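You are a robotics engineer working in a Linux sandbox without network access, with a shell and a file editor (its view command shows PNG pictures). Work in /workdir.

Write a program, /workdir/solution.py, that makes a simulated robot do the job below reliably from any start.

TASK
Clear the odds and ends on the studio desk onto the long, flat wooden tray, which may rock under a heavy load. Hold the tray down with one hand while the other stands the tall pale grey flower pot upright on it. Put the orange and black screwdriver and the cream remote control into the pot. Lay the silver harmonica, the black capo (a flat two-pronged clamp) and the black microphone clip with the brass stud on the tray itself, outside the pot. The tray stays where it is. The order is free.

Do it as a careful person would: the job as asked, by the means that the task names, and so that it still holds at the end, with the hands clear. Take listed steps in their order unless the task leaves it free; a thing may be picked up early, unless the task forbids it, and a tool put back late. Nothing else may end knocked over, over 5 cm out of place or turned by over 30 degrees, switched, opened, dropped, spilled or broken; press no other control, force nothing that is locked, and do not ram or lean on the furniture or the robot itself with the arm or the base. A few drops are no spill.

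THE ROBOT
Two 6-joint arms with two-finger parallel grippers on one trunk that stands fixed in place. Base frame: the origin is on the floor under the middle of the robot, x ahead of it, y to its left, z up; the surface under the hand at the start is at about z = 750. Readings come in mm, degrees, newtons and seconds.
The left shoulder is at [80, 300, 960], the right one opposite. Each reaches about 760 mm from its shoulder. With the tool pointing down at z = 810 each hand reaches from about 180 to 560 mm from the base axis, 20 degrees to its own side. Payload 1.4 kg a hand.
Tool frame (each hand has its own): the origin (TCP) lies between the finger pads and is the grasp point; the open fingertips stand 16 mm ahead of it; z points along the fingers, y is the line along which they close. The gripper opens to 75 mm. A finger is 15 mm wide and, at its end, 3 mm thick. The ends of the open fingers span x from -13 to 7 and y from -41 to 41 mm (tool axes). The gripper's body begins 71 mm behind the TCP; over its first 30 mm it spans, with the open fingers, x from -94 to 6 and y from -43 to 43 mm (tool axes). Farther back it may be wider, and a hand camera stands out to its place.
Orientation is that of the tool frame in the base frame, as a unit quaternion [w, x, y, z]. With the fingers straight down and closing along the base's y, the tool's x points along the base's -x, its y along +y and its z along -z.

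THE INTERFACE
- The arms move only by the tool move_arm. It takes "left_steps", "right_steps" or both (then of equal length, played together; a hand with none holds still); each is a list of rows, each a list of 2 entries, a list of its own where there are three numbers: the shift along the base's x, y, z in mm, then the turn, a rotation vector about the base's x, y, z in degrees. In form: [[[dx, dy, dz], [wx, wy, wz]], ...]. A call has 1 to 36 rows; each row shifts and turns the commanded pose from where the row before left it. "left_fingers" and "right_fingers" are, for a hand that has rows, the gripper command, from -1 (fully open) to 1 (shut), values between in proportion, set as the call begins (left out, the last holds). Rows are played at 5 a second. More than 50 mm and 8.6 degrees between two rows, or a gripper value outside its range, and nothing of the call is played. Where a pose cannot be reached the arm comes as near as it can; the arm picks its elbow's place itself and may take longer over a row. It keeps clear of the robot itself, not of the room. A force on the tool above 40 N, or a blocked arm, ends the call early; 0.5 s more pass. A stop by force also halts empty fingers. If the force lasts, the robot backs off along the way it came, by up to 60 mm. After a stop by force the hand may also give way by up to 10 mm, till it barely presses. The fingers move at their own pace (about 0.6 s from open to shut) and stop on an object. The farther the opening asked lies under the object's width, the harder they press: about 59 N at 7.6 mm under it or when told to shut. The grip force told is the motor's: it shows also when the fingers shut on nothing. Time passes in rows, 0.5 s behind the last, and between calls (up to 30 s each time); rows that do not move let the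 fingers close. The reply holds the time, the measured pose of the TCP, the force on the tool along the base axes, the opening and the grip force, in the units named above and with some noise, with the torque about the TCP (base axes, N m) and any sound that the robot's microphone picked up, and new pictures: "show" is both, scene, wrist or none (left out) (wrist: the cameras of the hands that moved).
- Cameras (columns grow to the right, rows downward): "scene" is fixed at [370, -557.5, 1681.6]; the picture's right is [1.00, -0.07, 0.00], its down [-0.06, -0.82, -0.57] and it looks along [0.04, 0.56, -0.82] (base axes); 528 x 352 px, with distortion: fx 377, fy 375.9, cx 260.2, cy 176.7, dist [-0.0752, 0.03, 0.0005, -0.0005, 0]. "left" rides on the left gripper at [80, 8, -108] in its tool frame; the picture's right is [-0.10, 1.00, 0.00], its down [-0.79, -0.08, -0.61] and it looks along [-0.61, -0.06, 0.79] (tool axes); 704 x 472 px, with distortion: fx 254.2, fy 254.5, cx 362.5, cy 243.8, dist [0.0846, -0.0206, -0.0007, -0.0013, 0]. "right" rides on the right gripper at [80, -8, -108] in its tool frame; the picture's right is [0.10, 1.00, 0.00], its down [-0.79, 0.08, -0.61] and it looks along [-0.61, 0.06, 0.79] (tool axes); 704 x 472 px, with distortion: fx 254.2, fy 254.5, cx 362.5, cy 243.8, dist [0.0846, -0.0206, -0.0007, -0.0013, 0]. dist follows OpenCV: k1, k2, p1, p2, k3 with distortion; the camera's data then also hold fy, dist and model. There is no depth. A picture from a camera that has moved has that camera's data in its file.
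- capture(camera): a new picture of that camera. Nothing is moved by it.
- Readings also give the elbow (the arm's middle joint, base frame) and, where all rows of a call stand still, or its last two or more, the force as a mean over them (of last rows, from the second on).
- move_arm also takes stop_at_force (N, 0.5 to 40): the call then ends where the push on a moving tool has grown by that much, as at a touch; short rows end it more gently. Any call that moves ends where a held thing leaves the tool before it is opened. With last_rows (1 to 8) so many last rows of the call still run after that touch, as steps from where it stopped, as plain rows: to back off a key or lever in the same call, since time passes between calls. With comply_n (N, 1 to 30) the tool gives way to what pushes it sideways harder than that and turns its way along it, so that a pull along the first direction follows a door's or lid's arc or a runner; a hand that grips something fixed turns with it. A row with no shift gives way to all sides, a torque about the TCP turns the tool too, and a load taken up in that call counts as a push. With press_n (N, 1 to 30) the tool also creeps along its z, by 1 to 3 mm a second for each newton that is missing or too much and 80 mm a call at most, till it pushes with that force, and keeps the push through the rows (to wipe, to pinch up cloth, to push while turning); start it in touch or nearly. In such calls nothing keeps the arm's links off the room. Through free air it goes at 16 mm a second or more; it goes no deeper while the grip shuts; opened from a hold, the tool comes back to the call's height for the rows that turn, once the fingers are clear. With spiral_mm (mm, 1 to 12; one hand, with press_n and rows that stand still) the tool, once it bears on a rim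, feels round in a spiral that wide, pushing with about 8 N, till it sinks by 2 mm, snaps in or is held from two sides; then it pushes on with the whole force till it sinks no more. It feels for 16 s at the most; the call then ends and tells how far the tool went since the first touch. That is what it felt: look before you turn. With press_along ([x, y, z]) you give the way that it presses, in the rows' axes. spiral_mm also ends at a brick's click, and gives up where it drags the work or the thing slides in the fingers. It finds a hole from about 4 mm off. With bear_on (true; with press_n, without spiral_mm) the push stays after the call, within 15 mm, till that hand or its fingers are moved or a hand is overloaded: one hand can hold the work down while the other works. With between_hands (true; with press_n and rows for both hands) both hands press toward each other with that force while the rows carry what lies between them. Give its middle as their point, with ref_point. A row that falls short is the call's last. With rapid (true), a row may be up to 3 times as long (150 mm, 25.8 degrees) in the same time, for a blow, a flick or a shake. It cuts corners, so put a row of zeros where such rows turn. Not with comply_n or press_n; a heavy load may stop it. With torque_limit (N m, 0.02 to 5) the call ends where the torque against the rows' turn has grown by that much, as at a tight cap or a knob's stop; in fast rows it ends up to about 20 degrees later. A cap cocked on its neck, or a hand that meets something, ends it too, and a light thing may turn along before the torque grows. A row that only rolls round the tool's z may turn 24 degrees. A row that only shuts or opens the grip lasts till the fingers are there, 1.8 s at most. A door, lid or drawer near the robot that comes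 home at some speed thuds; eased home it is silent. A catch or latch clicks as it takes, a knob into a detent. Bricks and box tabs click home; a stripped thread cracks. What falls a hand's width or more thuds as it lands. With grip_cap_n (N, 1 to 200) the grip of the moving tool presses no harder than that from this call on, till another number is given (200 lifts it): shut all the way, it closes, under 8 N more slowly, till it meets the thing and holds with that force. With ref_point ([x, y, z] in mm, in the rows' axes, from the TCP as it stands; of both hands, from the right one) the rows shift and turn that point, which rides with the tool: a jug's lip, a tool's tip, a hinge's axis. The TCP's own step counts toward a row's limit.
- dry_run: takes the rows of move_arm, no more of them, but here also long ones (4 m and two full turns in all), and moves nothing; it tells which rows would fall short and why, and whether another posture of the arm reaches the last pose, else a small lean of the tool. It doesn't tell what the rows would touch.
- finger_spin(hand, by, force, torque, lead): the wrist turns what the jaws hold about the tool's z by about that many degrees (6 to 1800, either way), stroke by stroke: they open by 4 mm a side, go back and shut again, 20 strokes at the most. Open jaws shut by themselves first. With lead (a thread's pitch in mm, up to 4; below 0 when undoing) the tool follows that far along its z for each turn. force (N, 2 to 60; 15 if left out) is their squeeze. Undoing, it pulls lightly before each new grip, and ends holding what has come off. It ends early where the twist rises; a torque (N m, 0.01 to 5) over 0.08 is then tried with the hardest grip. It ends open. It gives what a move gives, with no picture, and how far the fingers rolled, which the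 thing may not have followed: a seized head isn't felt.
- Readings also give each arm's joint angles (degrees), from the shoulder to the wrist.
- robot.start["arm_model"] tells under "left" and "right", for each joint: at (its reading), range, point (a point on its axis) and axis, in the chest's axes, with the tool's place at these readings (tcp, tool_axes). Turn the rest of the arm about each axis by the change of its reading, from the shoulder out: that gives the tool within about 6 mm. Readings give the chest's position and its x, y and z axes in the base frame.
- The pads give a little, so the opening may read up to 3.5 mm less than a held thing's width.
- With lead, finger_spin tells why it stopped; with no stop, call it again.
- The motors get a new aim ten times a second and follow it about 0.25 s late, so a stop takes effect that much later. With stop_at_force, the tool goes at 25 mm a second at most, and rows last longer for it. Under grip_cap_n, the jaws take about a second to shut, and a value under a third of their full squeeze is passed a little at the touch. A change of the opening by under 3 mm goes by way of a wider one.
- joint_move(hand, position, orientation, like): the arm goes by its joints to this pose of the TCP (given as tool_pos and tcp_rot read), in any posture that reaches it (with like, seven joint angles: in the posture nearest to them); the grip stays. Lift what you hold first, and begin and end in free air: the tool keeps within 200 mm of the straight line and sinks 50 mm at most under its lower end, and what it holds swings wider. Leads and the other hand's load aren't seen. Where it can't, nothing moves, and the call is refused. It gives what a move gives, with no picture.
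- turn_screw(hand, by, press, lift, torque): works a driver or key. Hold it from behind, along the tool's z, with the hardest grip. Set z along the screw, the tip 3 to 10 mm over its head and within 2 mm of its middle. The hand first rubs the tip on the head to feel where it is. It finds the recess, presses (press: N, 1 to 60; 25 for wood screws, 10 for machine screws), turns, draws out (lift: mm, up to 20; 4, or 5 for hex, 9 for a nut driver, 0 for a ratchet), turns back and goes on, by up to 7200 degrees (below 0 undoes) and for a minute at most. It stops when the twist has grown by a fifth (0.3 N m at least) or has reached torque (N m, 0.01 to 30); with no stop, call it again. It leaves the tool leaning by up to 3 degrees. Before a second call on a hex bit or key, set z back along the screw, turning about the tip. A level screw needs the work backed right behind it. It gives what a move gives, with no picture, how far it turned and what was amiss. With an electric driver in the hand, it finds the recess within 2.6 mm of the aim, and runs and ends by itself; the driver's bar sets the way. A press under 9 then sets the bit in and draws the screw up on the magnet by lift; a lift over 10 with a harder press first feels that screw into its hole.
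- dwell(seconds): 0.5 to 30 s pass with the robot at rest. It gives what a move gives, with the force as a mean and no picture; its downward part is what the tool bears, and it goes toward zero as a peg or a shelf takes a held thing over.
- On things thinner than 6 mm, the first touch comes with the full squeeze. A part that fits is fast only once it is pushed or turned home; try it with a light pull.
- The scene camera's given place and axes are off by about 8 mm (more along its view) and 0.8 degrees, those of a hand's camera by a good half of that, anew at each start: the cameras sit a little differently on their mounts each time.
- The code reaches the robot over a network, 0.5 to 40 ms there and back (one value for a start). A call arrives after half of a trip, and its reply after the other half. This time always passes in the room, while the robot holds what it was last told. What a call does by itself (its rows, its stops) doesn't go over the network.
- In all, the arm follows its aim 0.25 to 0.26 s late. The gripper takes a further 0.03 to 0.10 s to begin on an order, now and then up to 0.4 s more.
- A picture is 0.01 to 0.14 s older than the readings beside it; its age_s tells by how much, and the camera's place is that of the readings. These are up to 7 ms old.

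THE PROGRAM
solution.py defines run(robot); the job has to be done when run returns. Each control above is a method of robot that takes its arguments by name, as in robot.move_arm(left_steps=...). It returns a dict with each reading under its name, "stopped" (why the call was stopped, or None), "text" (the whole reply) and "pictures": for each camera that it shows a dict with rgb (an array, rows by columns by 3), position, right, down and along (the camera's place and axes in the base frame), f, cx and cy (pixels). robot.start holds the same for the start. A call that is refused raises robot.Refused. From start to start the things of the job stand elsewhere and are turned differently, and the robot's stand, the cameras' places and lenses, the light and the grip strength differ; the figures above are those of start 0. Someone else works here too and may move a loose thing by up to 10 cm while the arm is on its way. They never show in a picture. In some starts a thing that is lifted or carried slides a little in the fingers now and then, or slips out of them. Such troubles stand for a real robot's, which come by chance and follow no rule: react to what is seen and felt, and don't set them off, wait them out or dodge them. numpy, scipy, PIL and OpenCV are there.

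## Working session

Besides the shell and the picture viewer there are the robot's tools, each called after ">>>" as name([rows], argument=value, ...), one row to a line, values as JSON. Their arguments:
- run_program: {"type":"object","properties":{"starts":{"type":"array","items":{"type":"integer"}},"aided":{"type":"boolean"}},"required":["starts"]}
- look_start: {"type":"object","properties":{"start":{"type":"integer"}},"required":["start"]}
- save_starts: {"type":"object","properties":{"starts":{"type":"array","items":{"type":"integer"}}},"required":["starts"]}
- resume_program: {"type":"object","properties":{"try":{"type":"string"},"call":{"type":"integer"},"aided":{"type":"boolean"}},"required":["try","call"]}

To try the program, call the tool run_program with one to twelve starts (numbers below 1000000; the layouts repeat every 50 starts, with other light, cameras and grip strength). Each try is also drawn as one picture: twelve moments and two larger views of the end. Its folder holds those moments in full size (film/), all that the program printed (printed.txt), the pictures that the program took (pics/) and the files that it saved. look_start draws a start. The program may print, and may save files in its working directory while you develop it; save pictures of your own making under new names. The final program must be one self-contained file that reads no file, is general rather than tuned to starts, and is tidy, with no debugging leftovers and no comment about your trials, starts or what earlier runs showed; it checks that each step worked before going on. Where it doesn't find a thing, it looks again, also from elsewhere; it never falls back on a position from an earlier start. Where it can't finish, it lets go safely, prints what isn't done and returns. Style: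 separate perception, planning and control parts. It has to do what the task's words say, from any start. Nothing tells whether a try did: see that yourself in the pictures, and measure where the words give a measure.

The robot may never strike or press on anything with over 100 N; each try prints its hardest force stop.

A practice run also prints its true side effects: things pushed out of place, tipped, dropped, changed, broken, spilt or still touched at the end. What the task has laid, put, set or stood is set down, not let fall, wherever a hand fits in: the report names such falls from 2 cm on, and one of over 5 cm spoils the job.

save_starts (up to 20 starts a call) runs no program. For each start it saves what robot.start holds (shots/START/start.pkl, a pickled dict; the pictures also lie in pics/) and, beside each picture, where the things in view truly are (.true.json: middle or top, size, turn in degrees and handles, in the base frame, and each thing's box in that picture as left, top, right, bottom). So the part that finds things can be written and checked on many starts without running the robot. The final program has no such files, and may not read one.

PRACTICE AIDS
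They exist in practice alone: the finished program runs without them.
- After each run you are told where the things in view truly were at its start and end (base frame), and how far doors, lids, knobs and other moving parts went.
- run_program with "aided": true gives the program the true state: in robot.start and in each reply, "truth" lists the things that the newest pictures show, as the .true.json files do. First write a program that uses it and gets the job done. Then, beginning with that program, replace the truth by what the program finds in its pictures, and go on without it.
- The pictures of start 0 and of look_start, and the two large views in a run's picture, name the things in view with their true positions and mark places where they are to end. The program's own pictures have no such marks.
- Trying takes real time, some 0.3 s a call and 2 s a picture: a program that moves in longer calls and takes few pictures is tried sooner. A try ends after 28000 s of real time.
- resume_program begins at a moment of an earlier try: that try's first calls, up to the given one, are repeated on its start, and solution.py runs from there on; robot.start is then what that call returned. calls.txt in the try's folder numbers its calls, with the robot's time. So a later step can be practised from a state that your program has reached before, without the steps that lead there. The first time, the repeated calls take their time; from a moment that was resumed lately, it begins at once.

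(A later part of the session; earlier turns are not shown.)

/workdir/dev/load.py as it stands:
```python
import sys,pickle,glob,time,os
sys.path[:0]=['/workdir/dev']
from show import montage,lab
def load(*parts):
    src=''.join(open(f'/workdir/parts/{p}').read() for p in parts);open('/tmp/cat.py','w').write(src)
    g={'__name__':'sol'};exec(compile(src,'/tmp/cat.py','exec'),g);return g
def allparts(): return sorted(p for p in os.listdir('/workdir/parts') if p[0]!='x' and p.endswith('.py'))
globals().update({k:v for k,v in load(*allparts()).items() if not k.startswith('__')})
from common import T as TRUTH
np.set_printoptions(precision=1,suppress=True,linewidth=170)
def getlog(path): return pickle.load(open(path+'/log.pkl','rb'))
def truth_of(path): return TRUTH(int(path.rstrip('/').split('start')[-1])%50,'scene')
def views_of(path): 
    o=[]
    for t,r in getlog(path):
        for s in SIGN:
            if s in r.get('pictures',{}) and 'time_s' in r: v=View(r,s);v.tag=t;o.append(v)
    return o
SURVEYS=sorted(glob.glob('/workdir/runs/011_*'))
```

```bash
cd /workdir; ls runs/017_start86 runs/017_start86/film; grep -n "contents" runs/017_*/debug.txt; grep -v "^    [0-9]" runs/017_start86/debug.txt | head -150
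```

```text
runs/017_start86:
calls.txt
debug.txt
film
film.png
log.pkl
pics
printed.txt
solution.py

runs/017_start86/film:
00_0s.png
01_44s.png
02_68s.png
03_93s.png
04_121s.png
05_148s.png
06_186s.png
07_227s.png
08_297s.png
09_370s.png
10_487s.png
11_569s.png
runs/017_start58/debug.txt:87:  contents 0.000 0.000
runs/017_start58/debug.txt:105:  contents 0.000 0.125
runs/017_start58/debug.txt:126:  contents 0.032 0.188
runs/017_start60/debug.txt:122:  contents 0.000 0.001
runs/017_start60/debug.txt:138:  contents 0.000 0.168
runs/017_start60/debug.txt:160:  contents 0.065 0.189
runs/017_start75/debug.txt:87:  contents 0.000 0.003
runs/017_start75/debug.txt:99:  contents 0.000 0.005
runs/017_start75/debug.txt:102:  contents 0.000 0.007
runs/017_start75/debug.txt:120:  contents 0.000 0.142
runs/017_start75/debug.txt:141:  contents 0.076 0.222
runs/017_start86/debug.txt:87:  contents 0.000 0.001
runs/017_start86/debug.txt:100:  contents 0.000 0.004
runs/017_start86/debug.txt:103:  contents 0.000 0.005
runs/017_start86/debug.txt:110:  contents 0.000 0.004
runs/017_start86/debug.txt:113:  contents 0.000 0.005
runs/017_start86/debug.txt:125:  contents 0.000 0.002
runs/017_start86/debug.txt:128:  contents 0.000 0.001
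runs/017_start86/debug.txt:140:  contents 0.000 0.002
runs/017_start86/debug.txt:143:  contents 0.000 0.002
runs/017_start86/debug.txt:153:  contents 0.000 0.001
runs/017_start86/debug.txt:156:  contents 0.000 0.004
runs/017_start86/debug.txt:168:  contents 0.000 0.001
runs/017_start86/debug.txt:171:  contents 0.000 0.001
runs/017_start86/debug.txt:178:  contents 0.000 0.001
runs/017_start86/debug.txt:181:  contents 0.000 0.003
runs/017_start86/debug.txt:188:  contents 0.000 0.003
runs/017_start86/debug.txt:191:  contents 0.000 0.003
runs/017_start86/debug.txt:214:  contents 0.032 0.103
  find pot [ 667.5 -217.     0. ] q0.70 v0
  find screwdriver [625.   49.  268.8] q0.67 v0
  find clip [643.5 210.4 258.7] q0.66 v0
  find capo [621.5 -96.    0. ] q0.80 v0
  find remote [ 435.5 -366.5   90.1] q0.81 v0
  find harmonica [435.8 219.3  90.6] q0.67 v0
  find tablet [730.   7.   0.] q0.88 v0
tray [497.7 -59.5   0.3 395.6] -1
plan harmonica -110.0 left 2.8 w28 o58 skew0 [435 223 766 y-89 l0 t0] 2.6s
  find harmonica [432.9 212.6  90.6] q0.72 v0 pic 8 own [-2.3 -0.9 -0.7  0.  -0.  -0.2]
  touch -0.0
  grip 27.4 of 28
  touch 1.4
  find harmonica [501.8 130.4 180.6] q0.64 v0 pic 20 own [-1.3  0.2 -0.2  0.   0.  -0.1]
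plan clip -110.0 left 1.8 w52 o75 skew0 [631 218 779 y-101 l6 t20] 0.8s
  find clip [646.  211.5 257.3] q0.83 v0 pic 21 own [-2.4 -1.6  0.3 -0.   0.  -0.1]
  touch -1.8
  grip 52.0 of 52
  touch 0.3
  find clip [524.   68.5 -89.1] q0.84 v0 pic 33 own [-1.6 -0.2 -0.2  0.2 -0.   0. ]
plan capo -110.0 right 1.1 w9 o30 skew0 [601 -110 771 y79 l12 t-16] 0.8s
  find capo [621.5 -99.8  -1.1] q0.79 v0 pic 35 own [-0.8  0.  -1.5  0.   0.1  0. ]
  touch -0.1
  grip 8.0 of 9
  touch 0.1
  find capo [517.9 -16.9  -1.1] q0.80 v0 pic 47 own [-2.8  0.6  0.6 -0.1 -0.1  0.2]
plan pot -110.0 right 1.7 w9 o52 skew0 [643 -152 915 y20 l42 t0] 0.8s
  touch 0.1
  find pot [ 667.9 -217.9    0. ] q0.73 v0 pic 53 own [0. 0. 0. 0. 0. 0.]
  grip 9.3 of 9
  touch 4.4
  find pot [ 515.1 -170.1    0. ] q0.77 v0 pic 66 own [-0.1 -0.  -0.   0.   0.   0.1]
  contents 0.000 0.001
plan remote -110.0 right 2.7 w34 o60 skew-10 [433 -328 769 y80 l12 t-4] 9.1s
  find remote [ 433.2 -364.3   90.1] q0.76 v0 pic 67 own [ 0.5  0.1 -1.1 -0.1  0.  -0. ]
  touch -1.6
Setback: the fingers did not shut on the remote
  find pot [ 515.9 -171.4    0. ] q0.79 v0 pic 75 own [ 0.5 -0.  -0.5  0.  -0.1  0.1]
  contents 0.000 0.004
  find pot [ 516.9 -171.4    0. ] q0.67 v0 pic 76 own [-0.2  0.9 -1.4  0.1  0.   0.3]
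  contents 0.000 0.005
  find remote [ 458.  -422.8   88.3] q0.80 v0 pic 77 own [ 0.7  0.9 -0.   0.  -0.1  0.1]
plan remote -110.0 None 10.0s
Setback: no hand can take the remote to its place
  find pot [ 516.6 -169.4    0. ] q0.69 v0 pic 78 own [ 0.4 -0.  -0.3  0.  -0.1  0.1]
  contents 0.000 0.004
  find pot [ 516.4 -171.4    0. ] q0.68 v0 pic 79 own [-0.5  0.5 -1.2  0.   0.1  0.2]
  contents 0.000 0.005
  find remote [ 457.5 -424.4   88.7] q0.76 v0 pic 80 own [ 0.8  0.3 -0.3 -0.  -0.1 -0. ]
plan remote -110.0 right 0.2 w34 o48 skew10 [454 -389 772 y-81 l35 t12] 5.0s
  find remote [ 460.  -432.4   88.7] q0.67 v0 pic 81 own [ 0.1  0.  -0.   0.  -0.   0.1]
plan remote -110.0 right -1.1 w34 o60 skew-10 [457 -453 773 y-101 l29 t12] 12.3s
  find remote [ 460.  -432.4   88.7] q0.00 v0 pic 82 own [ 0.8 -0.  -0.4  0.  -0.   0. ]
Setback: the remote is no longer where it was
  find pot [ 514.6 -166.7    0. ] q0.81 v0 pic 83 own [ 0.3 -0.  -0.2  0.  -0.1  0.1]
  contents 0.000 0.002
  find pot [ 514.5 -166.4    0. ] q0.77 v0 pic 84 own [-0.1 -0.  -0.7 -0.  -0.   0. ]
  contents 0.000 0.001
  find remote [ 457.5 -423.6   88.7] q0.78 v0 pic 85 own [ 1.2 -0.8 -0.7 -0.1 -0.1 -0. ]
plan remote -110.0 right 0.2 w34 o48 skew10 [454 -374 772 y-81 l35 t12] 5.3s
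  find remote [ 460.1 -433.9   88.7] q0.66 v0 pic 86 own [-0.1  0.   0.   0.  -0.   0.2]
plan remote -110.0 right -1.3 w34 o60 skew-10 [457 -454 773 y-101 l29 t12] 12.1s
  find remote [ 460.1 -433.9   88.7] q0.00 v0 pic 87 own [ 0.5  0.  -0.2  0.  -0.   0.1]
Setback: the remote is no longer where it was
  find pot [ 514.5 -166.1    0. ] q0.82 v0 pic 88 own [ 0.3 -0.  -0.2  0.  -0.1  0.1]
  contents 0.000 0.002
  find pot [ 514.5 -165.9    0. ] q0.76 v0 pic 89 own [-0.  -0.  -0.7 -0.  -0.   0. ]
  contents 0.000 0.002
  find remote [ 458.  -426.6   88.7] q0.78 v0 pic 90 own [ 0.7  0.5 -0.2  0.1 -0.   0.1]
plan remote -110.0 right 0.0 w34 o48 skew10 [454 -407 772 y-81 l35 t12] 14.2s
  find remote [ 459.4 -428.1   88.7] q0.70 v0 pic 91 own [-0.9  0.   0.2  0.   0.   0. ]
plan remote -110.0 None 10.6s
Setback: no hand can take the remote to its place
  find pot [ 514.  -165.6    0. ] q0.80 v0 pic 92 own [ 0.1 -0.  -0.2  0.  -0.   0.2]
  contents 0.000 0.001
  find pot [ 514.1 -166.1    0. ] q0.74 v0 pic 93 own [-0.3 -0.  -0.6 -0.  -0.   0.1]
  contents 0.000 0.004
  find remote [ 458.5 -423.6   89.3] q0.79 v0 pic 94 own [ 1.  -0.6 -0.4 -0.1 -0.1 -0. ]
plan remote -110.0 right -2.1 w34 o48 skew10 [454 -445 772 y-80 l29 t12] 11.1s
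  find remote [ 460.1 -428.7   89.3] q0.66 v0 pic 95 own [-0.1  0.   0.   0.   0.   0.1]
plan remote -110.0 right -1.5 w34 o60 skew-10 [458 -449 773 y-100 l29 t12] 11.8s
  find remote [ 460.1 -428.7   89.3] q0.00 v0 pic 96 own [ 0.3  0.  -0.1  0.  -0.   0.1]
Setback: the remote is no longer where it was
  find pot [ 514.5 -165.6    0. ] q0.78 v0 pic 97 own [ 0.  -0.  -0.1  0.  -0.   0.2]
  contents 0.000 0.001
  find pot [ 515.  -165.6    0. ] q0.77 v0 pic 98 own [-0.2 -0.  -0.8 -0.  -0.   0.1]
  contents 0.000 0.001
  find remote [ 461.5 -427.2   89.3] q0.73 v0 pic 99 own [ 1.2 -1.5 -0.7 -0.1 -0.  -0.1]
plan remote -110.0 None 10.4s
Setback: no hand can take the remote to its place
  find pot [ 514.1 -165.9    0. ] q0.76 v0 pic 100 own [ 0.1 -0.  -0.3  0.  -0.   0.1]
  contents 0.000 0.001
  find pot [ 514.5 -165.9    0. ] q0.77 v0 pic 101 own [-0.  -0.  -0.5 -0.  -0.  -0. ]
  contents 0.000 0.003
  find remote [ 460.1 -424.2   89.3] q0.77 v0 pic 102 own [ 1.9 -1.1 -0.2 -0.   0.  -0.4]
plan remote -110.0 None 11.8s
Setback: no hand can take the remote to its place
  find pot [ 514.6 -165.6    0. ] q0.82 v0 pic 103 own [-0.1 -0.  -0.3 -0.  -0.   0.1]
  contents 0.000 0.003
  find pot [ 514.5 -166.4    0. ] q0.71 v0 pic 104 own [ 0.  -0.  -0.3 -0.  -0.  -0. ]
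  contents 0.000 0.003
  find remote [ 460.5 -424.4   88.7] q0.70 v0 pic 105 own [-0.1 -0.4 -0.1 -0.   0.   0. ]
plan screwdriver -110.0 left 2.7 w32 o58 skew0 [622 122 772 y88 l-17 t-16] 4.4s
  find screwdriver [627.9  42.2 269.3] q0.76 v0 pic 107 own [-1.1  2.7  1.   0.1  0.   0.1]
  touch 2.3
  grip 33.6 of 32
  find pot [ 514.  -168.5    0. ] q0.77 v0 pic 122 own [-0.6 -0.  -0.4  0.   0.   0.3]
  contents 0.032 0.103
Not done: remote
```

```bash
cd /workdir; cat dev/fake.py; cat dev/show.py; cat dev/data.py; cat dev/world.py
```

```text
# kinematic stand-in with perception stubbed, only to catch errors and planning gaps before a try
import sys,pickle,numpy as np,builtins,time
import world
def fake(k,quiet=False,moves=None):
    g={'__name__':'sol'};exec(compile(open('/workdir/solution.py').read(),'/workdir/solution.py','exec'),g)
    for n in('Desk','Thing','SHAPES'): setattr(world,n,g[n])
    D=world.layout(k);C=D.calibration;C.error=lambda s,q:np.zeros(6);start=world.getlog(world.SURVEYS[0])[0][1]
    C.mounts={s:g['View'](start,s).given_mount for s in g['SIGN']};truth=dict(D.things);jobs=[]
    if moves: moves(D,g);truth=dict(D.things)
    class Robot:
        replay=True;Refused=KeyError
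        def __init__(s): s.start=start;s.T={h:g['read_pose'](start,h) for h in g['SIGN']};s.w={h:75 for h in s.T};s.t=0
        def move_arm(s,**a):
            r=dict(start)
            for h in s.T:
                arm=jobs[0].arms[h]
                for u,v in a.get(h+'_steps',[]):
                    assert np.linalg.norm(u)<=50 and np.linalg.norm(v)<=8.6,(u,v)
                    s.T[h]=g['nudged'](s.T[h],np.r_[u,v]);s.t+=.2
                q=g['inverse_kinematics'](h,s.T[h]);q=q+arm.sag(q);T=g['forward_kinematics'](h,q)
                if g['joint_margin'](q)<-5: print('LIMIT',k,h,q)
                if h+'_fingers' in a: s.w[h]=(1-a[h+'_fingers'])*37.5 or getattr(s,'expect',0)*(not getattr(s,'hold',0))
                P=g['apply'](T,np.vstack([g['hand_points'](s.w[h])[0]]+([arm.held.load] if arm.held else [])))
                low=(P[:,2]-np.where(g['on_tray'](C.tray,P),758,750)).min();T[2,3]-=min(low,0)
                x,y,z,w=g['Rotation'].from_matrix(T[:3,:3]).as_quat();r[h+'_tcp_rot']=[w,x,y,z];r[h+'_tool_pos']=T[:3,3];r[h+'_width']=s.w[h]
            r['time_s']=s.t;return r
    R=Robot();J=g['Job'];init=J.__init__
    def hook(s,r): jobs.append(s);init(s,r)
    J.__init__=hook;g['Desk'].note_clutter=lambda s,v:None;J.sight=lambda s,a:True
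    def match(s,n,*a): t=s.things[n];t.quality=.9;return t
    g['Desk'].match=match;g['Desk']=lambda v:D;D.lost=set();D.other_seen=D.other_seen.copy()
    g['pot_contents']=lambda s,p:(float('screwdriver' in D.lost),1+float('remote' in D.lost))
    grip=g['Arm'].grip
    def gr(s,grasp): R.expect=grasp.width;grip(s,grasp);R.expect=0
    g['Arm'].grip=gr
    for t in D.things.values(): t.quality=.9
    lines=[]
    if quiet: g['print']=lambda *a:lines.append(' '.join(map(str,a)))
    t0=time.time();g['run'](R)
    if quiet: print(k,'%ds'%(time.time()-t0),' | '.join(l for l in lines if l.startswith(('Set','Not','All','LIM') if quiet>1 else('plan','Set','Not','All','LIM'))).replace('plan ',''),flush=True)
    return g,jobs[0]
def job(k): fake(int(k),int(sys.argv[1]))
if __name__=='__main__':
    import cv2;cv2.setNumThreads(1)
    from multiprocessing import Pool
    with Pool(2) as p: p.map(job,sys.argv[2:],1)
import sys,pickle,cv2,numpy as np
def montage(ims,cols,path,w=None):
    if w: ims=[cv2.resize(i,(w,int(w*i.shape[0]/i.shape[1])),interpolation=cv2.INTER_AREA if w<i.shape[1] else cv2.INTER_CUBIC) for i in ims]
    H=max(i.shape[0] for i in ims);W=max(i.shape[1] for i in ims)
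    rows=-(-len(ims)//cols);m=np.zeros((rows*H,cols*W,3),np.uint8)
    for k,i in enumerate(ims): m[k//cols*H:k//cols*H+i.shape[0],k%cols*W:k%cols*W+i.shape[1]]=i
    cv2.imwrite(path,m[:,:,::-1])
def lab(im,t):
    im=np.ascontiguousarray(im).copy();cv2.putText(im,t,(5,22),0,.7,(255,255,0),2);return im
if __name__=='__main__':
    from logs import load_log;log=load_log(sys.argv[1]);cams=sys.argv[2].split(',')
    tags=sys.argv[5].split(',') if len(sys.argv)>5 else None
    ims=[lab(r['pictures'][c]['rgb'],f'{i} {t} {c}') for i,(t,r) in enumerate(log) for c in cams if c in r.get('pictures',{}) and (not tags or t in tags or str(i) in tags)]
    montage(ims,int(sys.argv[3]),'/workdir/pics/v.png',int(sys.argv[4]))
# calibrated pictures of past tries, cached
from load import *
from logs import load_log
cv2.setNumThreads(1)
os.makedirs('/workdir/cache',exist_ok=True)
def runs(*keys): return sorted(r for r in glob.glob('/workdir/runs/0*') if os.path.exists(r+'/log.pkl') and r.split('/')[-1]>'011' and (not keys or any(k in r+'.' for k in keys)))
def name(run): return run.split('/')[-1].replace('_start','s')
def get(run,only=None):
    if '/' not in run: run=runs(run+'.')[0]
    log=load_log(run);P=[(i,t,r,s) for i,(t,r) in enumerate(log) for s in SIGN if s in r.get('pictures',{})];f='/workdir/cache/'+name(run)+'.pkl'
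    if not os.path.exists(f):
        C=Calibration([View(r,s) for _,_,r,s in P[:8]]);errs=[v.error for v in C.views];scenes=[C.scene]*8
        for _,_,r,s in P[8:]:
            v=View(r,s);C.add(v);errs.append(v.error);scenes.append(C.scene);v.tint=v.light=v.usable=None
        pickle.dump(({k:v for k,v in C.__dict__.items() if k!='views'},errs,scenes),open(f,'wb'))
    d,errs,scenes=pickle.load(open(f,'rb'));C=Calibration.__new__(Calibration);C.__dict__.update(d);C.scene=scenes[0];V=[]
    for k,((i,t,r,s),e,sc) in enumerate(zip(P,errs,scenes)):
        if only and not only(k,i,t): continue
        v=View(r,s);C.error=lambda *a:e;C.prepare(v);v.index,v.tag,v.tray,v.k=i,t,sc[:3],k;V.append(v)
    C.__dict__.pop("error",0);C.views=V[:8]
    return C,V
def warm(run): get(run,lambda *a:False)
def pmap(f,a):
    from multiprocessing import Pool
    with Pool(2,maxtasksperchild=2) as p: return p.map(f,a,1)
def draw(view,things,crop=None):
    im=np.ascontiguousarray(view.lens['rgb']).copy()
    for t in things:
        for s in t.solids:
            px=view.project(s)
            if abs(px).max()<3000: cv2.polylines(im,[cv2.convexHull((px*8).astype(np.int32))],True,(255,0,255),1,16,3)
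            if t.name=='pot': cv2.polylines(im,[(px[24:]*8).astype(np.int32)],True,(255,0,0),1,16,3)
    return im
if __name__=='__main__': pmap(warm,runs())
# layouts built from the saved truth, for trying the planner without the robot
from load import *
import copy
NAMES={'pot':'flower pot','screwdriver':'cross screwdriver','remote':'remote control','capo':'capo','clip':'microphone clip','harmonica':'harmonica'}
def base():
    if not os.path.exists('/tmp/base.pkl'):
        D=Desk(views_of(SURVEYS[0]));pickle.dump((D.wood_seen,D.other_seen),open('/tmp/base.pkl','wb'))
    return pickle.load(open('/tmp/base.pkl','rb'))
W,O=base()
class Cal:
    mounts={s:View(getlog(SURVEYS[0])[0][1],s).given_mount for s in SIGN}
    def joints(s,side,T): return inverse_kinematics(side,T)
def layout(k):
    t={}
    for c in('left','right','scene'): t.update(TRUTH(k,c))
    o=np.array(t['capo']['centre'][:2])-[574,-48];D=Desk.__new__(Desk);C=D.calibration=Cal();tr=t['keyboard tray']
    C.tray=np.r_[tr['centre'][:2],(tr['yaw']+180)%180-90];C.scene=np.r_[C.tray,348+o[0]];C.lip_side=-1 if tr['yaw']<0 else 1
    sh=(int(round((o[0]+2)/2)),int(round((o[1]-50)/2)));D.wood_seen=np.roll(W,sh,(1,2));D.other_seen=np.roll(O,sh,(1,2))
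    D.lost=set();D.things={'tablet':Thing('tablet',SHAPES['tablet'][0],[680+o[0],42+o[1],0],DESK)}
    for n,tn in NAMES.items():
        c=np.array(t[tn]['centre'][:2],float);yaw=t[tn]['yaw']+{'remote':90,'capo':90,'clip':90}.get(n,0);v=0
        if n=='clip':
            if t[tn]['tilt']: v=1
            else: c+=turn(2,yaw)[:2,1]*9
        D.things[n]=Thing(n,SHAPES[n][v],np.r_[c,0 if n=='pot' else yaw],DESK)
    return D
def describe(T):
    R=T[:3,:3];tilt=np.degrees(np.arcsin(R[2,1]));yaw=np.degrees(np.arctan2(-R[0,1],R[1,1]));M=(turn(2,yaw)@turn(0,tilt)).T@R
    return '[%d %d %d y%d l%d t%d]'%(*T[:3,3],yaw,np.degrees(np.arctan2(M[0,2],-M[2,2])),tilt)
```

```bash
cd /workdir/dev; export OMP_NUM_THREADS=1 OPENBLAS_NUM_THREADS=1; python show.py ../runs/017_start86 right 3 600 67,77,80,81,82,86; sed -n '/^plan remote/,+22p' ../runs/017_start86/debug.txt | head -40
```

```text
plan remote -110.0 right 2.7 w34 o60 skew-10 [433 -328 769 y80 l12 t-4] 9.1s
    67 approach r t214 [434 -327 829 y79 l11 t-3] e [ 1.   0.5  0.2  0.1  0.5 -0.2] w 59.9 b [-1  7 -1 -2 -2 -2]
  find remote [ 433.2 -364.3   90.1] q0.76 v0 pic 67 own [ 0.5  0.1 -1.1 -0.1  0.  -0. ]
    68 pick_up r t216 [427 -325 777 y80 l12 t-3] e [-4.2  0.7 -3.9  0.2  0.6  0.1] w 59.9 b [-1  7 -1 -2 -2 -2]
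    69 pick_up r t218 [425 -325 767 y80 l11 t-3] e [-6.   0.3  5.4 -0.1  1.   0.1] w 59.9 b [-1  7 -1 -2 -2 -2]
  touch -1.6
    70 pick_up r t220 [425 -326 767 y80 l11 t-3] e [-0.1 -0.3  2.6 -0.   0.  -0. ] w 59.9 b [-1  7 -1 -2 -2 -2]
Setback: the fingers did not shut on the remote
    72 recover r t223 [408 -324 770 y80 l10 t0] e [-0.7  0.2  0.4  0.   0.2  0.1] w 0.1 b [-1  7 -1 -2 -2 -2]
    74 recover r t227 [413 -324 826 y80 l10 t0] e [-1.2  0.7 -3.9  0.2  0.8  0. ] w 29.9 b [-1 -1 -1 -2 -2 -2]
    75 look_into_pot r t236 [484 -121 1010 y114 l-20 t-9] e [-0.6  1.6  1.1  0.4  0.2  0.2] w 74.6 b [-1 -1 -1 -2  2 -2]
  find pot [ 515.9 -171.4    0. ] q0.79 v0 pic 75 own [ 0.5 -0.  -0.5  0.  -0.1  0.1]
  contents 0.000 0.004
    76 look_into_pot r t239 [504 -127 1039 y118 l-15 t-16] e [ 1.3 -0.3  0.8 -0.7  0.  -0.1] w 74.6 b [ -2  -9  13 -11  -4  -2]
  find pot [ 516.9 -171.4    0. ] q0.67 v0 pic 76 own [-0.2  0.9 -1.4  0.1  0.   0.3]
  contents 0.000 0.005
    77 seek r t244 [386 -362 889 y105 l-13 t5] e [-4.2  2.6 -1.4  0.4 -0.2 -0.3] w 74.6 b [ -5  -1   8 -10  -4  -4]
  find remote [ 458.  -422.8   88.3] q0.80 v0 pic 77 own [ 0.7  0.9 -0.   0.  -0.1  0.1]
plan remote -110.0 None 10.0s
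Setback: no hand can take the remote to its place
    78 look_into_pot r t259 [486 -125 1006 y114 l-20 t-9] e [-0.2 -0.9 -3.1  0.3  0.5  0.1] w 74.6 b [-2  0  1 -7  1 -1]
  find pot [ 516.6 -169.4    0. ] q0.69 v0 pic 78 own [ 0.4 -0.  -0.3  0.  -0.1  0.1]
  contents 0.000 0.004
plan remote -110.0 right 0.2 w34 o48 skew10 [454 -389 772 y-81 l35 t12] 5.0s
    81 approach r t281 [449 -389 832 y-80 l35 t12] e [-4.4  0.5 -0.   0.4 -0.1  0.5] w 49.3 b [-2 -8  4 -5  3  3]
  find remote [ 460.  -432.4   88.7] q0.67 v0 pic 81 own [ 0.1  0.  -0.   0.  -0.   0.1]
plan remote -110.0 right -1.1 w34 o60 skew-10 [457 -453 773 y-101 l29 t12] 12.3s
    82 approach r t297 [457 -456 838 y-101 l30 t13] e [-0.1 -2.9  4.9 -0.5 -0.9 -0.4] w 59.8 b [-2  2 -2  2  0  3]
  find remote [ 460.  -432.4   88.7] q0.00 v0 pic 82 own [ 0.8 -0.  -0.4  0.  -0.   0. ]
Setback: the remote is no longer where it was
    83 look_into_pot r t301 [513 -232 1020 y-98 l-20 t11] e [-1.9 -3.3 -1.1 -0.2  0.2 -0.4] w 74.4 b [  1   7 -11   3  -2   4]
  find pot [ 514.6 -166.7    0. ] q0.81 v0 pic 83 own [ 0.3 -0.  -0.2  0.  -0.1  0.1]
  contents 0.000 0.002
    84 look_into_pot r t304 [533 -198 1023 y-104 l-23 t7] e [ 1.6  1.2 -0.4  0.1 -0.1  0.1] w 74.4 b [  1   7 -11   4  -2   4]
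  find pot [ 514.5 -166.4    0. ] q0.77 v0 pic 84 own [-0.1 -0.  -0.7 -0.  -0.   0. ]
  contents 0.000 0.001
    85 seek r t313 [441 -393 873 y66 l-16 t0] e [-1.3  1.2 -1.6  0.5  0.5 -0.5] w 74.4 b [ 2  7 -7  4  4  0]
  find remote [ 457.5 -423.6   88.7] q0.78 v0 pic 85 own [ 1.2 -0.8 -0.7 -0.1 -0.1 -0. ]
plan remote -110.0 right 0.2 w34 o48 skew10 [454 -374 772 y-81 l35 t12] 5.3s
    86 approach r t326 [453 -374 829 y-80 l35 t11] e [-0.6  0.2 -3.1  0.1  0.8  0.5] w 49.5 b [ 2  1 -4  2  6  5]Traceback (most recent call last):
  File "/workdir/dev/show.py", line 11, in <module>
    from logs import load_log;log=load_log(sys.argv[1]);cams=sys.argv[2].split(',')
                                  ~~~~~~~~^^^^^^^^^^^^^
  File "/workdir/dev/logs.py", line 3, in load_log
    if not run.startswith(('runs','/')): run=glob.glob('/workdir/runs/%s_*'%run)[0]
                                             ~~~~~~~~~~~~~~~~~~~~~~~~~~~~~~~~~~~^^^
IndexError: list index out of range
```

View /workdir/pics/v.png

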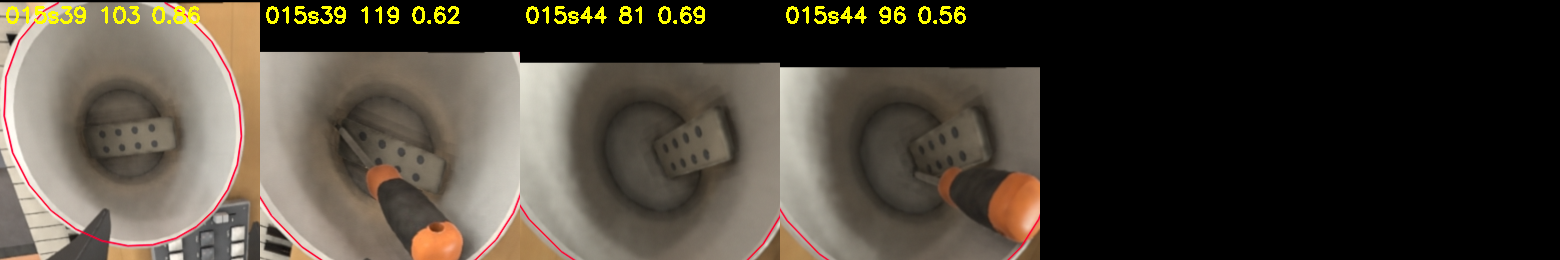

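```bash
cd /workdir/dev; export OMP_NUM_THREADS=1 OPENBLAS_NUM_THREADS=1; python show.py /workdir/runs/017_start86 right 3 600 67,77,80,81,82,86
```

```text
(no output)
```

View /workdir/pics/v.png

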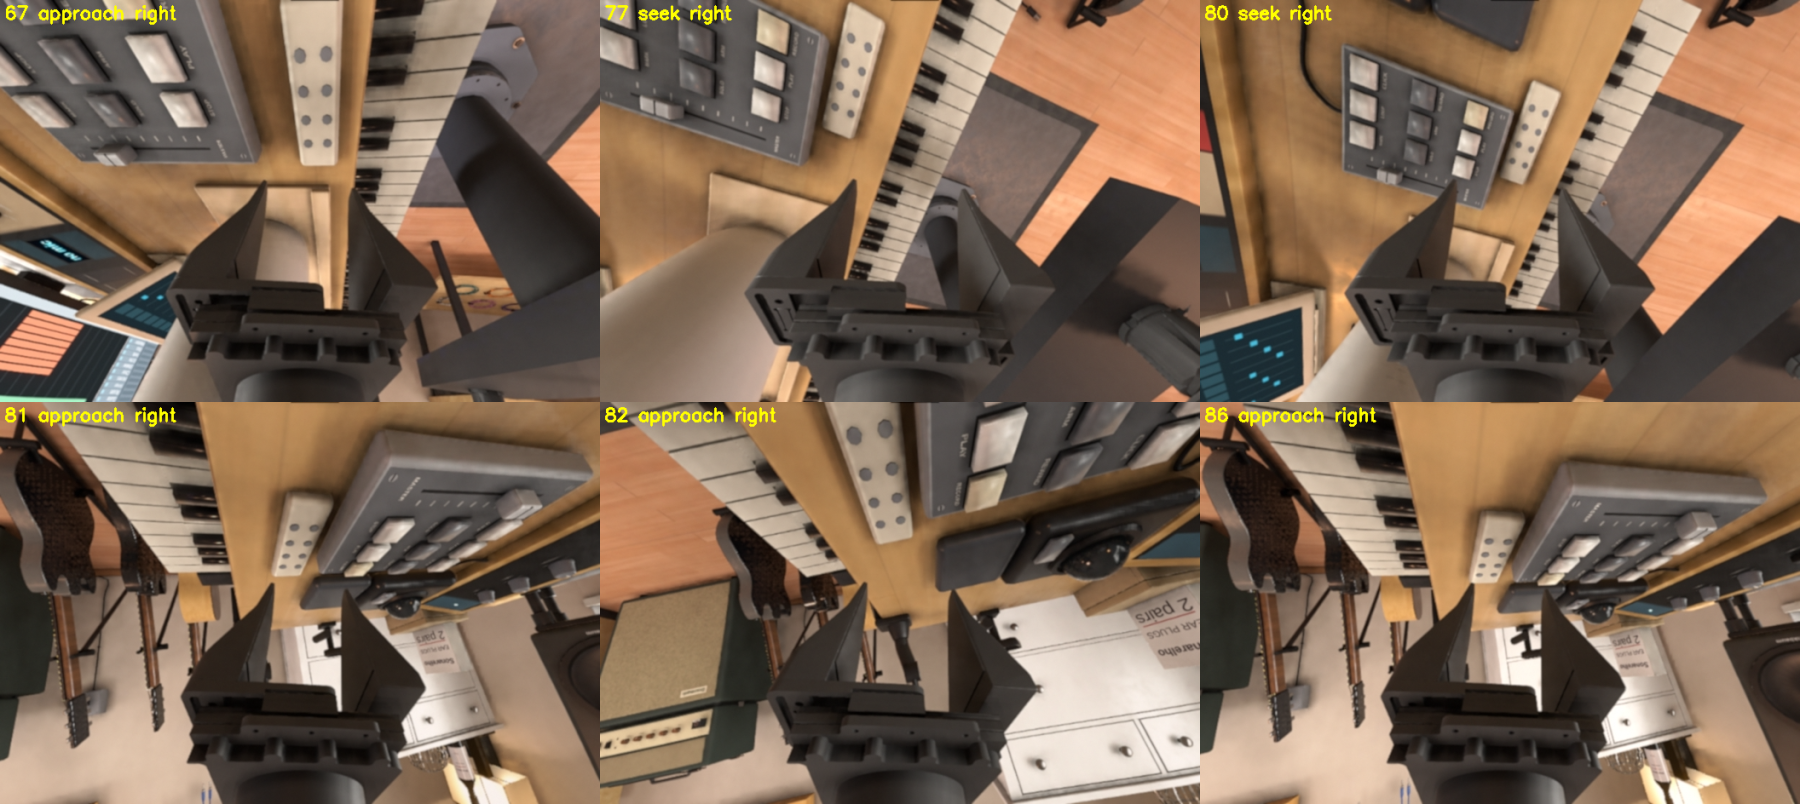

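```bash
cd /workdir; grep -v "^    [0-9]" runs/017_start60/debug.txt | head -80; echo; grep -n -B8 -A6 "nothing was felt" runs/017_start60/debug.txt
```

```text
  find pot [ 475. -334.    0.] q0.41 v0
  find screwdriver [584.1  94.9 268.1] q0.72 v0
  find clip [502.5 261.   -2. ] q0.74 v0
  find capo [578.5 -49.    0. ] q0.79 v0
  find remote [ 386.5 -315.2   90.1] q0.82 v0
  find harmonica [368.6 340.5  86.6] q0.68 v0
  find tablet [693.  41.   0.] q0.92 v0
tray [453.7 -10.2  -0.1 350.7] -1
  find pot [ 623.4 -170.1    0. ] q0.69 v0 pic 8 own [ 0.  -0.1 -0.2 -0.  -0.   0. ]
plan harmonica -110.0 left 0.9 w28 o58 skew-10 [360 306 777 y76 l17 t-20] 2.2s
  find harmonica [368.1 342.8  88. ] q0.57 v0 pic 10 own [ 0.1  0.   0.   0.  -0.  -0.1]
plan harmonica -110.0 left 0.4 w28 o58 skew-10 [360 308 777 y77 l12 t-20] 1.9s
  find harmonica [369.  345.8  88. ] q0.57 v0 pic 11 own [-0.3  0.7  0.4  0.  -0.  -0. ]
plan harmonica -110.0 left -0.4 w28 o58 skew-10 [359 311 780 y77 l17 t-28] 2.2s
  find harmonica [368.4 343.9  87.3] q0.56 v0 pic 12 own [-0.5  0.  -0.1  0.   0.  -0. ]
Setback: nothing was felt where the surface should be
  find harmonica [371.3 342.3  87.3] q0.75 v0 pic 20 own [-0.2  0.   0.1 -0.   0.  -0.1]
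plan harmonica -110.0 left -0.0 w28 o58 skew-10 [362 309 777 y77 l0 t-24] 1.9s
  find harmonica [369.  343.9  87.3] q0.58 v0 pic 21 own [-0.1 -0.3  0.4 -0.   0.   0.1]
Setback: nothing was felt where the surface should be
  find harmonica [372.  341.8  89.3] q0.72 v0 pic 29 own [ 0.5 -0.   0.1  0.  -0.  -0. ]
plan harmonica -110.0 left -0.3 w28 o44 skew-10 [366 305 773 y79 l36 t-16] 3.4s
  find harmonica [372.1 346.3  83.3] q0.54 v0 pic 30 own [ 0.8  0.   0.1  0.  -0.  -0.2]
  touch -14.1
  grip 31.4 of 28
  touch -2.4
  find harmonica [481.6 173.3   8.2] q0.65 v0 pic 44 own [-0.1 -0.2 -0.2 -0.1  0.   0. ]
plan clip -110.0 left 2.2 w55 o75 skew0 [502 255 766 y-92 l0 t0] 0.8s
  find clip [503.1 258.8   1. ] q0.84 v0 pic 45 own [-0.1 -0.8  0.9 -0.   0.1  0. ]
  touch 2.9
  grip 54.4 of 55
  touch 2.2
  find clip [475.3 119.3   0.9] q0.80 v0 pic 57 own [-0.2 -0.  -0.5  0.1  0.2 -0.3]
plan capo -110.0 right 1.2 w9 o30 skew0 [558 -62 770 y79 l6 t-16] 1.4s
  find capo [577.7 -49.8   0. ] q0.84 v0 pic 59 own [ 0.1 -0.  -0.7  0.   0.3  0.1]
  touch 0.1
  grip 8.2 of 9
  touch 0.6
  find capo [479.9  32.4  -0.2] q0.83 v0 pic 71 own [-0.   0.7  0.5 -0.2  0.2  0.2]
plan pot -110.0 right 1.9 w9 o52 skew0 [599 -105 915 y20 l42 t0] 1.1s
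  touch -0.0
  find pot [ 620.3 -168.5    0. ] q0.87 v0 pic 77 own [0. 0. 0. 0. 0. 0.]
  grip 9.3 of 9
  touch 3.2
  find pot [ 474.1 -119.6    0. ] q0.82 v0 pic 90 own [-0.3  0.2 -0.   0.1 -0.   0.3]
  contents 0.000 0.001
plan remote -110.0 right 2.8 w34 o60 skew0 [386 -277 767 y90 l12 t0] 5.1s
  find remote [ 387.2 -316.7   90.1] q0.76 v0 pic 91 own [ 0.4  0.9 -0.4 -0.1 -0.  -0.1]
  touch 0.0
  grip 33.0 of 34
  find pot [ 474.5 -118.9    0. ] q0.80 v0 pic 102 own [-0.2 -0.1  0.3  0.1 -0.   0.3]
  contents 0.000 0.168
plan screwdriver -110.0 left 2.5 w32 o58 skew0 [584 169 767 y88 l-29 t-8] 4.0s
  find screwdriver [584.   91.2 269.1] q0.78 v0 pic 104 own [-0.3  0.5  0.2  0.   0.  -0.1]
  touch 7.9
  grip 33.3 of 32
  find pot [ 474.4 -116.4    0. ] q0.75 v0 pic 120 own [ 0.9 -0.3  0.3  0.  -0.1  0.1]
  contents 0.065 0.189
All is done.

24-  find harmonica [369.  345.8  88. ] q0.57 v0 pic 11 own [-0.3  0.7  0.4  0.  -0.  -0. ]
25-plan harmonica -110.0 left -0.4 w28 o58 skew-10 [359 311 780 y77 l17 t-28] 2.2s
26-    12 approach l t74 [359 312 842 y77 l18 t-28] e [ 0.4  0.4  1.8 -0.  -0.4 -0.1] w 57.9 b [ 1 -1  0  0  2  0]
27-  find harmonica [368.4 343.9  87.3] q0.56 v0 pic 12 own [-0.5  0.  -0.1  0.   0.  -0. ]
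28-    13 pick_up l t77 [357 310 792 y77 l18 t-27] e [-1.1  0.3 -0.2  0.3  0.5 -0.1] w 57.9 b [ 1 -1  0  0  2  0]
29-    14 pick_up l t78 [356 309 771 y77 l17 t-27] e [-1.8 -0.1 -1.2  0.1  0.6  0.3] w 57.9 b [ 1 -1  0  0  2  0]
30-    15 pick_up l t80 [356 309 765 y77 l17 t-27] e [-1.9 -0.5 -1.4  0.1  0.4 -0.1] w 57.9 b [ 1 -1  0  0  2  0]
31-    16 pick_up l t81 [356 309 759 y77 l17 t-27] e [-2.2 -0.4 -1.8 -0.1  0.3  0.1] w 57.9 b [ 1 -1  0  0  2  0]
32:Setback: nothing was felt where the surface should be
33-    17 recover l t82 [356 309 759 y77 l17 t-27] e [0.  0.  0.  0.  0.2 0. ] w 57.9 b [ 1 -1  0  0  2  0]
34-    19 recover l t86 [357 308 820 y77 l17 t-27] e [ 1.  -0.5  0.9  0.  -0.  -0. ] w 69.9 b [-1 -1  0  0  1 -2]
35-    20 seek l t88 [377 314 936 y111 l-8 t-17] e [-1.  -0.   0.2  0.4 -0.2 -0.2] w 75.1 b [-2 -1 -3  2 -3  0]
36-  find harmonica [371.3 342.3  87.3] q0.75 v0 pic 20 own [-0.2  0.   0.1 -0.   0.  -0.1]
37-plan harmonica -110.0 left -0.0 w28 o58 skew-10 [362 309 777 y77 l0 t-24] 1.9s
38-    21 approach l t99 [362 310 837 y77 l0 t-24] e [ 0.3  0.8  0.2 -0.1 -0.   0.2] w 57.9 b [-2 -1 -3  1 -3  0]
39-  find harmonica [369.  343.9  87.3] q0.58 v0 pic 21 own [-0.1 -0.3  0.4 -0.   0.   0.1]
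40-    22 pick_up l t102 [361 312 789 y77 l0 t-23] e [ 0.9  1.3 -0.2  0.   0.   0.3] w 57.9 b [-2 -1 -3  1 -3  0]
41-    23 pick_up l t104 [359 310 771 y77 l0 t-23] e [-0.3 -0.7  1.4 -0.2  0.1 -0. ] w 57.9 b [-2 -1 -3  1 -3  0]
42-    24 pick_up l t105 [359 311 764 y77 l0 t-23] e [-0.6  0.7  0.1 -0.   0.3  0.1] w 57.9 b [-2 -1 -3  1 -3  0]
43-    25 pick_up l t107 [360 309 759 y77 l0 t-23] e [-0.2 -2.   0.9 -0.1  0.2 -0.2] w 57.9 b [-2 -1 -3  1 -3  0]
44:Setback: nothing was felt where the surface should be
45-    26 recover l t108 [360 308 759 y77 l0 t-23] e [ 0.2 -0.1  0.1 -0.2  0.   0.4] w 57.9 b [-2 -1 -3  1 -3  0]
46-    28 recover l t112 [362 309 821 y77 l0 t-24] e [ 2.6  0.5  1.8  0.1 -0.3  0. ] w 70.0 b [-2 -1 -3  1 -3 -1]
47-    29 seek l t114 [274 409 918 y103 l-27 t-4] e [-1.3 -0.3  0.9  0.  -0.1  0.3] w 75.3 b [-2  4 -7  2 -2 -2]
48-  find harmonica [372.  341.8  89.3] q0.72 v0 pic 29 own [ 0.5 -0.   0.1  0.  -0.  -0. ]
49-plan harmonica -110.0 left -0.3 w28 o44 skew-10 [366 305 773 y79 l36 t-16] 3.4s
50-    30 approach l t127 [368 304 832 y79 l35 t-15] e [ 1.8 -1.6 -0.6 -0.1  0.3 -0.1] w 50.1 b [-2  4  0 -3 -1 -2]
```

```bash
cd /workdir; grep -n -B8 -A22 "met something" runs/017_start75/debug.txt; grep -v "^    [0-9]" runs/017_start58/debug.txt
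```

```text
86-  find pot [ 421.5 -164.5    0. ] q0.83 v0 pic 66 own [-0.2 -0.   0.5  0.   0.  -0. ]
87-  contents 0.000 0.003
88-plan remote -110.0 right 2.3 w34 o48 skew0 [337 -352 767 y75 l0 t-4] 13.3s
89-    67 approach r t216 [338 -351 827 y75 l0 t-4] e [ 1.1  0.6 -0.7  0.2 -0.2  0.4] w 49.9 b [ 0  0 -6  2 -2  0]
90-  find remote [ 332.4 -376.7   75. ] q0.93 v0 pic 67 own [-0.1  0.5  0.4  0.  -0.  -0. ]
91-    68 pick_up r t218 [340 -351 780 y75 l0 t-4] e [ 2.2 -0.4  0.4  0.2 -0.1  0.1] w 48.0 b [ 0  0 -6  2 -2  0]
92-    69 pick_up r t220 [340 -352 777 y74 l0 t-4] e [ 1.9 -1.4 17.  -0.9  0.1 -0.2] w 48.0 b [ 0  0 -6  2 -2  0]
93-  touch 10.1
94:Setback: the fingers met something on the way down to the remote
95-    70 recover r t222 [340 -353 779 y74 l-1 t-4] e [ 0.4 -0.5  1.9 -0.1  0.2 -0.1] w 48.0 b [ 0  0 -6  2 -2  0]
96-    72 recover r t226 [343 -353 841 y74 l0 t-4] e [ 1.6 -0.   1.9  0.1 -0.5  0. ] w 59.8 b [ 0  0 -6  2 -2  0]
97-    73 look_into_pot r t232 [455 -124 1006 y104 l-14 t-15] e [ 1.5  3.4  0.7  0.9 -0.7  0.1] w 75.0 b [ 0  2 -8  7  1  0]
98-  find pot [ 421.5 -165.8    0. ] q0.82 v0 pic 73 own [-0.3 -0.  -0.1  0.   0.  -0. ]
99-  contents 0.000 0.005
100-    74 look_into_pot r t235 [410 -124 1045 y118 l-15 t-16] e [-1.7  0.8  2.9 -0.1  0.2 -0.2] w 75.0 b [ 0 -1  3 -5  0 -5]
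101-  find pot [ 421.6 -165.6    0. ] q0.78 v0 pic 74 own [-0.4  0.3 -0.9 -0.   0.  -0.1]
102-  contents 0.000 0.007
103-    75 seek r t241 [329 -371 920 y59 l-13 t12] e [ 1.6 -0.3 -2.7 -0.1 -0.2  0.7] w 75.0 b [-1 -1  3  2 -2  0]
104-  find remote [ 333.5 -344.6   74.4] q0.91 v0 pic 75 own [ 1.7  0.7 -0.2  0.  -0.2  0.1]
105-plan remote -110.0 right 3.1 w34 o60 skew0 [323 -380 767 y-105 l18 t0] 7.9s
106-    76 approach r t256 [319 -378 826 y-105 l17 t0] e [-3.8  1.2 -0.5  0.3  0.5 -0.3] w 59.8 b [-1 -1  3 -2  0  0]
107-  find remote [ 333.1 -346.1   74.4] q0.77 v0 pic 76 own [-0.3 -0.   0.1  0.   0.   0.1]
108-    77 pick_up r t259 [320 -381 778 y-105 l17 t0] e [-2.4 -0.3 -0.9  0.1  0.3 -0.1] w 59.8 b [-1 -1  3 -2  0  0]
109-    78 pick_up r t261 [320 -380 767 y-105 l18 t0] e [-2.9  1.5  6.7  0.1  0.4  0.1] w 59.7 b [-1 -1  3 -2  0  0]
110-  touch -0.2
111-    79 pick_up r t262 [320 -380 768 y-105 l18 t0] e [ 0.1 -0.3  2.3 -0.   0.   0. ] w 59.7 b [-1 -1  3 -2  0  0]
112-  grip 33.6 of 34
113-    81 pick_up r t271 [314 -379 811 y-105 l18 t0] e [-2.5 -0.4 -1.6 -0.  -0.2 -0.2] w 33.6 b [-1 -1 -5  5  0  0]
114-    82 transfer r t284 [430 -140 1064 y-1 l87 t-13] e [ 1.   0.3  1.9 -0.   0.3 -0.1] w 33.3 b [ 0 -1  2 -6  0  0]
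115-    83 lower_into_pot r t286 [424 -139 1018 y0 l87 t-13] e [ 0.5 -0.4 -2.4  0.  -0.1  0.2] w 33.3 b [ 0 -1  2 -6  0  0]
116-    84 lower_into_pot r t288 [415 -138 963 y-1 l88 t-13] e [-0.8 -0.9 -2.2  0.  -0.2  0.1] w 33.3 b [ 0 -1  2 -6  0  0]
  find pot [ 614. -222.    0.] q0.71 v0
  find screwdriver [575.   47.9 268.5] q0.70 v0
  find clip [607.9 205.8 236. ] q0.67 v0
  find capo [570.5 -99.    0. ] q0.84 v0
  find remote [ 375.3 -392.4   64.1] q0.80 v0
  find harmonica [384.  218.4  90.7] q0.71 v0
  find tablet [682.   -8.5   0. ] q0.93 v0
tray [445.4 -60.    0.  343.3] -1
plan harmonica -110.0 left 2.8 w28 o58 skew0 [383 222 766 y-89 l0 t0] 2.0s
  find harmonica [381.8 213.1  90.7] q0.75 v0 pic 8 own [-2.5 -1.3  0.2  0.   0.   0. ]
  touch 0.7
  grip 27.4 of 28
  touch 3.9
  find harmonica [453.5 132.7   3.3] q0.63 v0 pic 20 own [-0.2  1.6 -0.6 -0.   0.1  0.1]
plan clip -110.0 left 2.2 w52 o75 skew0 [601 215 771 y-124 l-6 t8] 0.6s
  find clip [611.9 207.7 229.9] q0.86 v0 pic 21 own [-2.1 -0.4  1.4 -0.1  0.1 -0.1]
  touch 2.3
  grip 52.8 of 52
  touch 1.7
  find clip [468.5  67.6 -87.9] q0.86 v0 pic 33 own [-0.4 -1.7 -1.1 -0.   0.2 -0.1]
plan capo -110.0 right 1.2 w9 o30 skew0 [550 -112 770 y79 l6 t-16] 0.9s
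  find capo [ 569. -102.    0.] q0.79 v0 pic 35 own [-0.5  0.  -2.4  0.   0.1  0. ]
  touch -2.3
  grip 8.0 of 9
  touch -1.3
  find capo [468.8 -17.8  -0.1] q0.81 v0 pic 47 own [-1.1  0.6  0.3 -0.2  0.1  0. ]
plan pot -110.0 right 1.9 w9 o52 skew0 [596 -155 915 y14 l42 t0] 1.1s
  touch 0.1
  find pot [ 617.2 -217.6    0. ] q0.86 v0 pic 53 own [0. 0. 0. 0. 0. 0.]
  grip 8.0 of 9
  touch 12.3
  find pot [ 469.4 -164.6    0. ] q0.86 v0 pic 66 own [0.1 0.3 0.  0.1 0.  0.2]
  contents 0.000 0.000
plan remote -110.0 right 2.4 w34 o60 skew-10 [355 -432 762 y-125 l-29 t0] 14.8s
  find remote [ 374.3 -391.1   62.3] q0.94 v0 pic 67 own [-0.7 -0.   0.   0.   0.   0. ]
  touch 4.7
  grip 33.3 of 34
  find pot [ 468.9 -164.     0. ] q0.85 v0 pic 80 own [-0.2 -0.   0.3  0.  -0.   0.1]
  contents 0.000 0.125
plan screwdriver -110.0 left 2.9 w32 o58 skew0 [575 122 768 y88 l-24 t-8] 3.3s
  find screwdriver [577.9  41.8 268.9] q0.78 v0 pic 82 own [-1.   1.6 -0.1  0.1 -0.  -0.1]
  touch 3.5
  grip 33.2 of 32
  find pot [ 469.4 -164.6    0. ] q0.71 v0 pic 97 own [-0.1 -0.   0.2  0.  -0.   0.1]
  contents 0.032 0.188
All is done.
```

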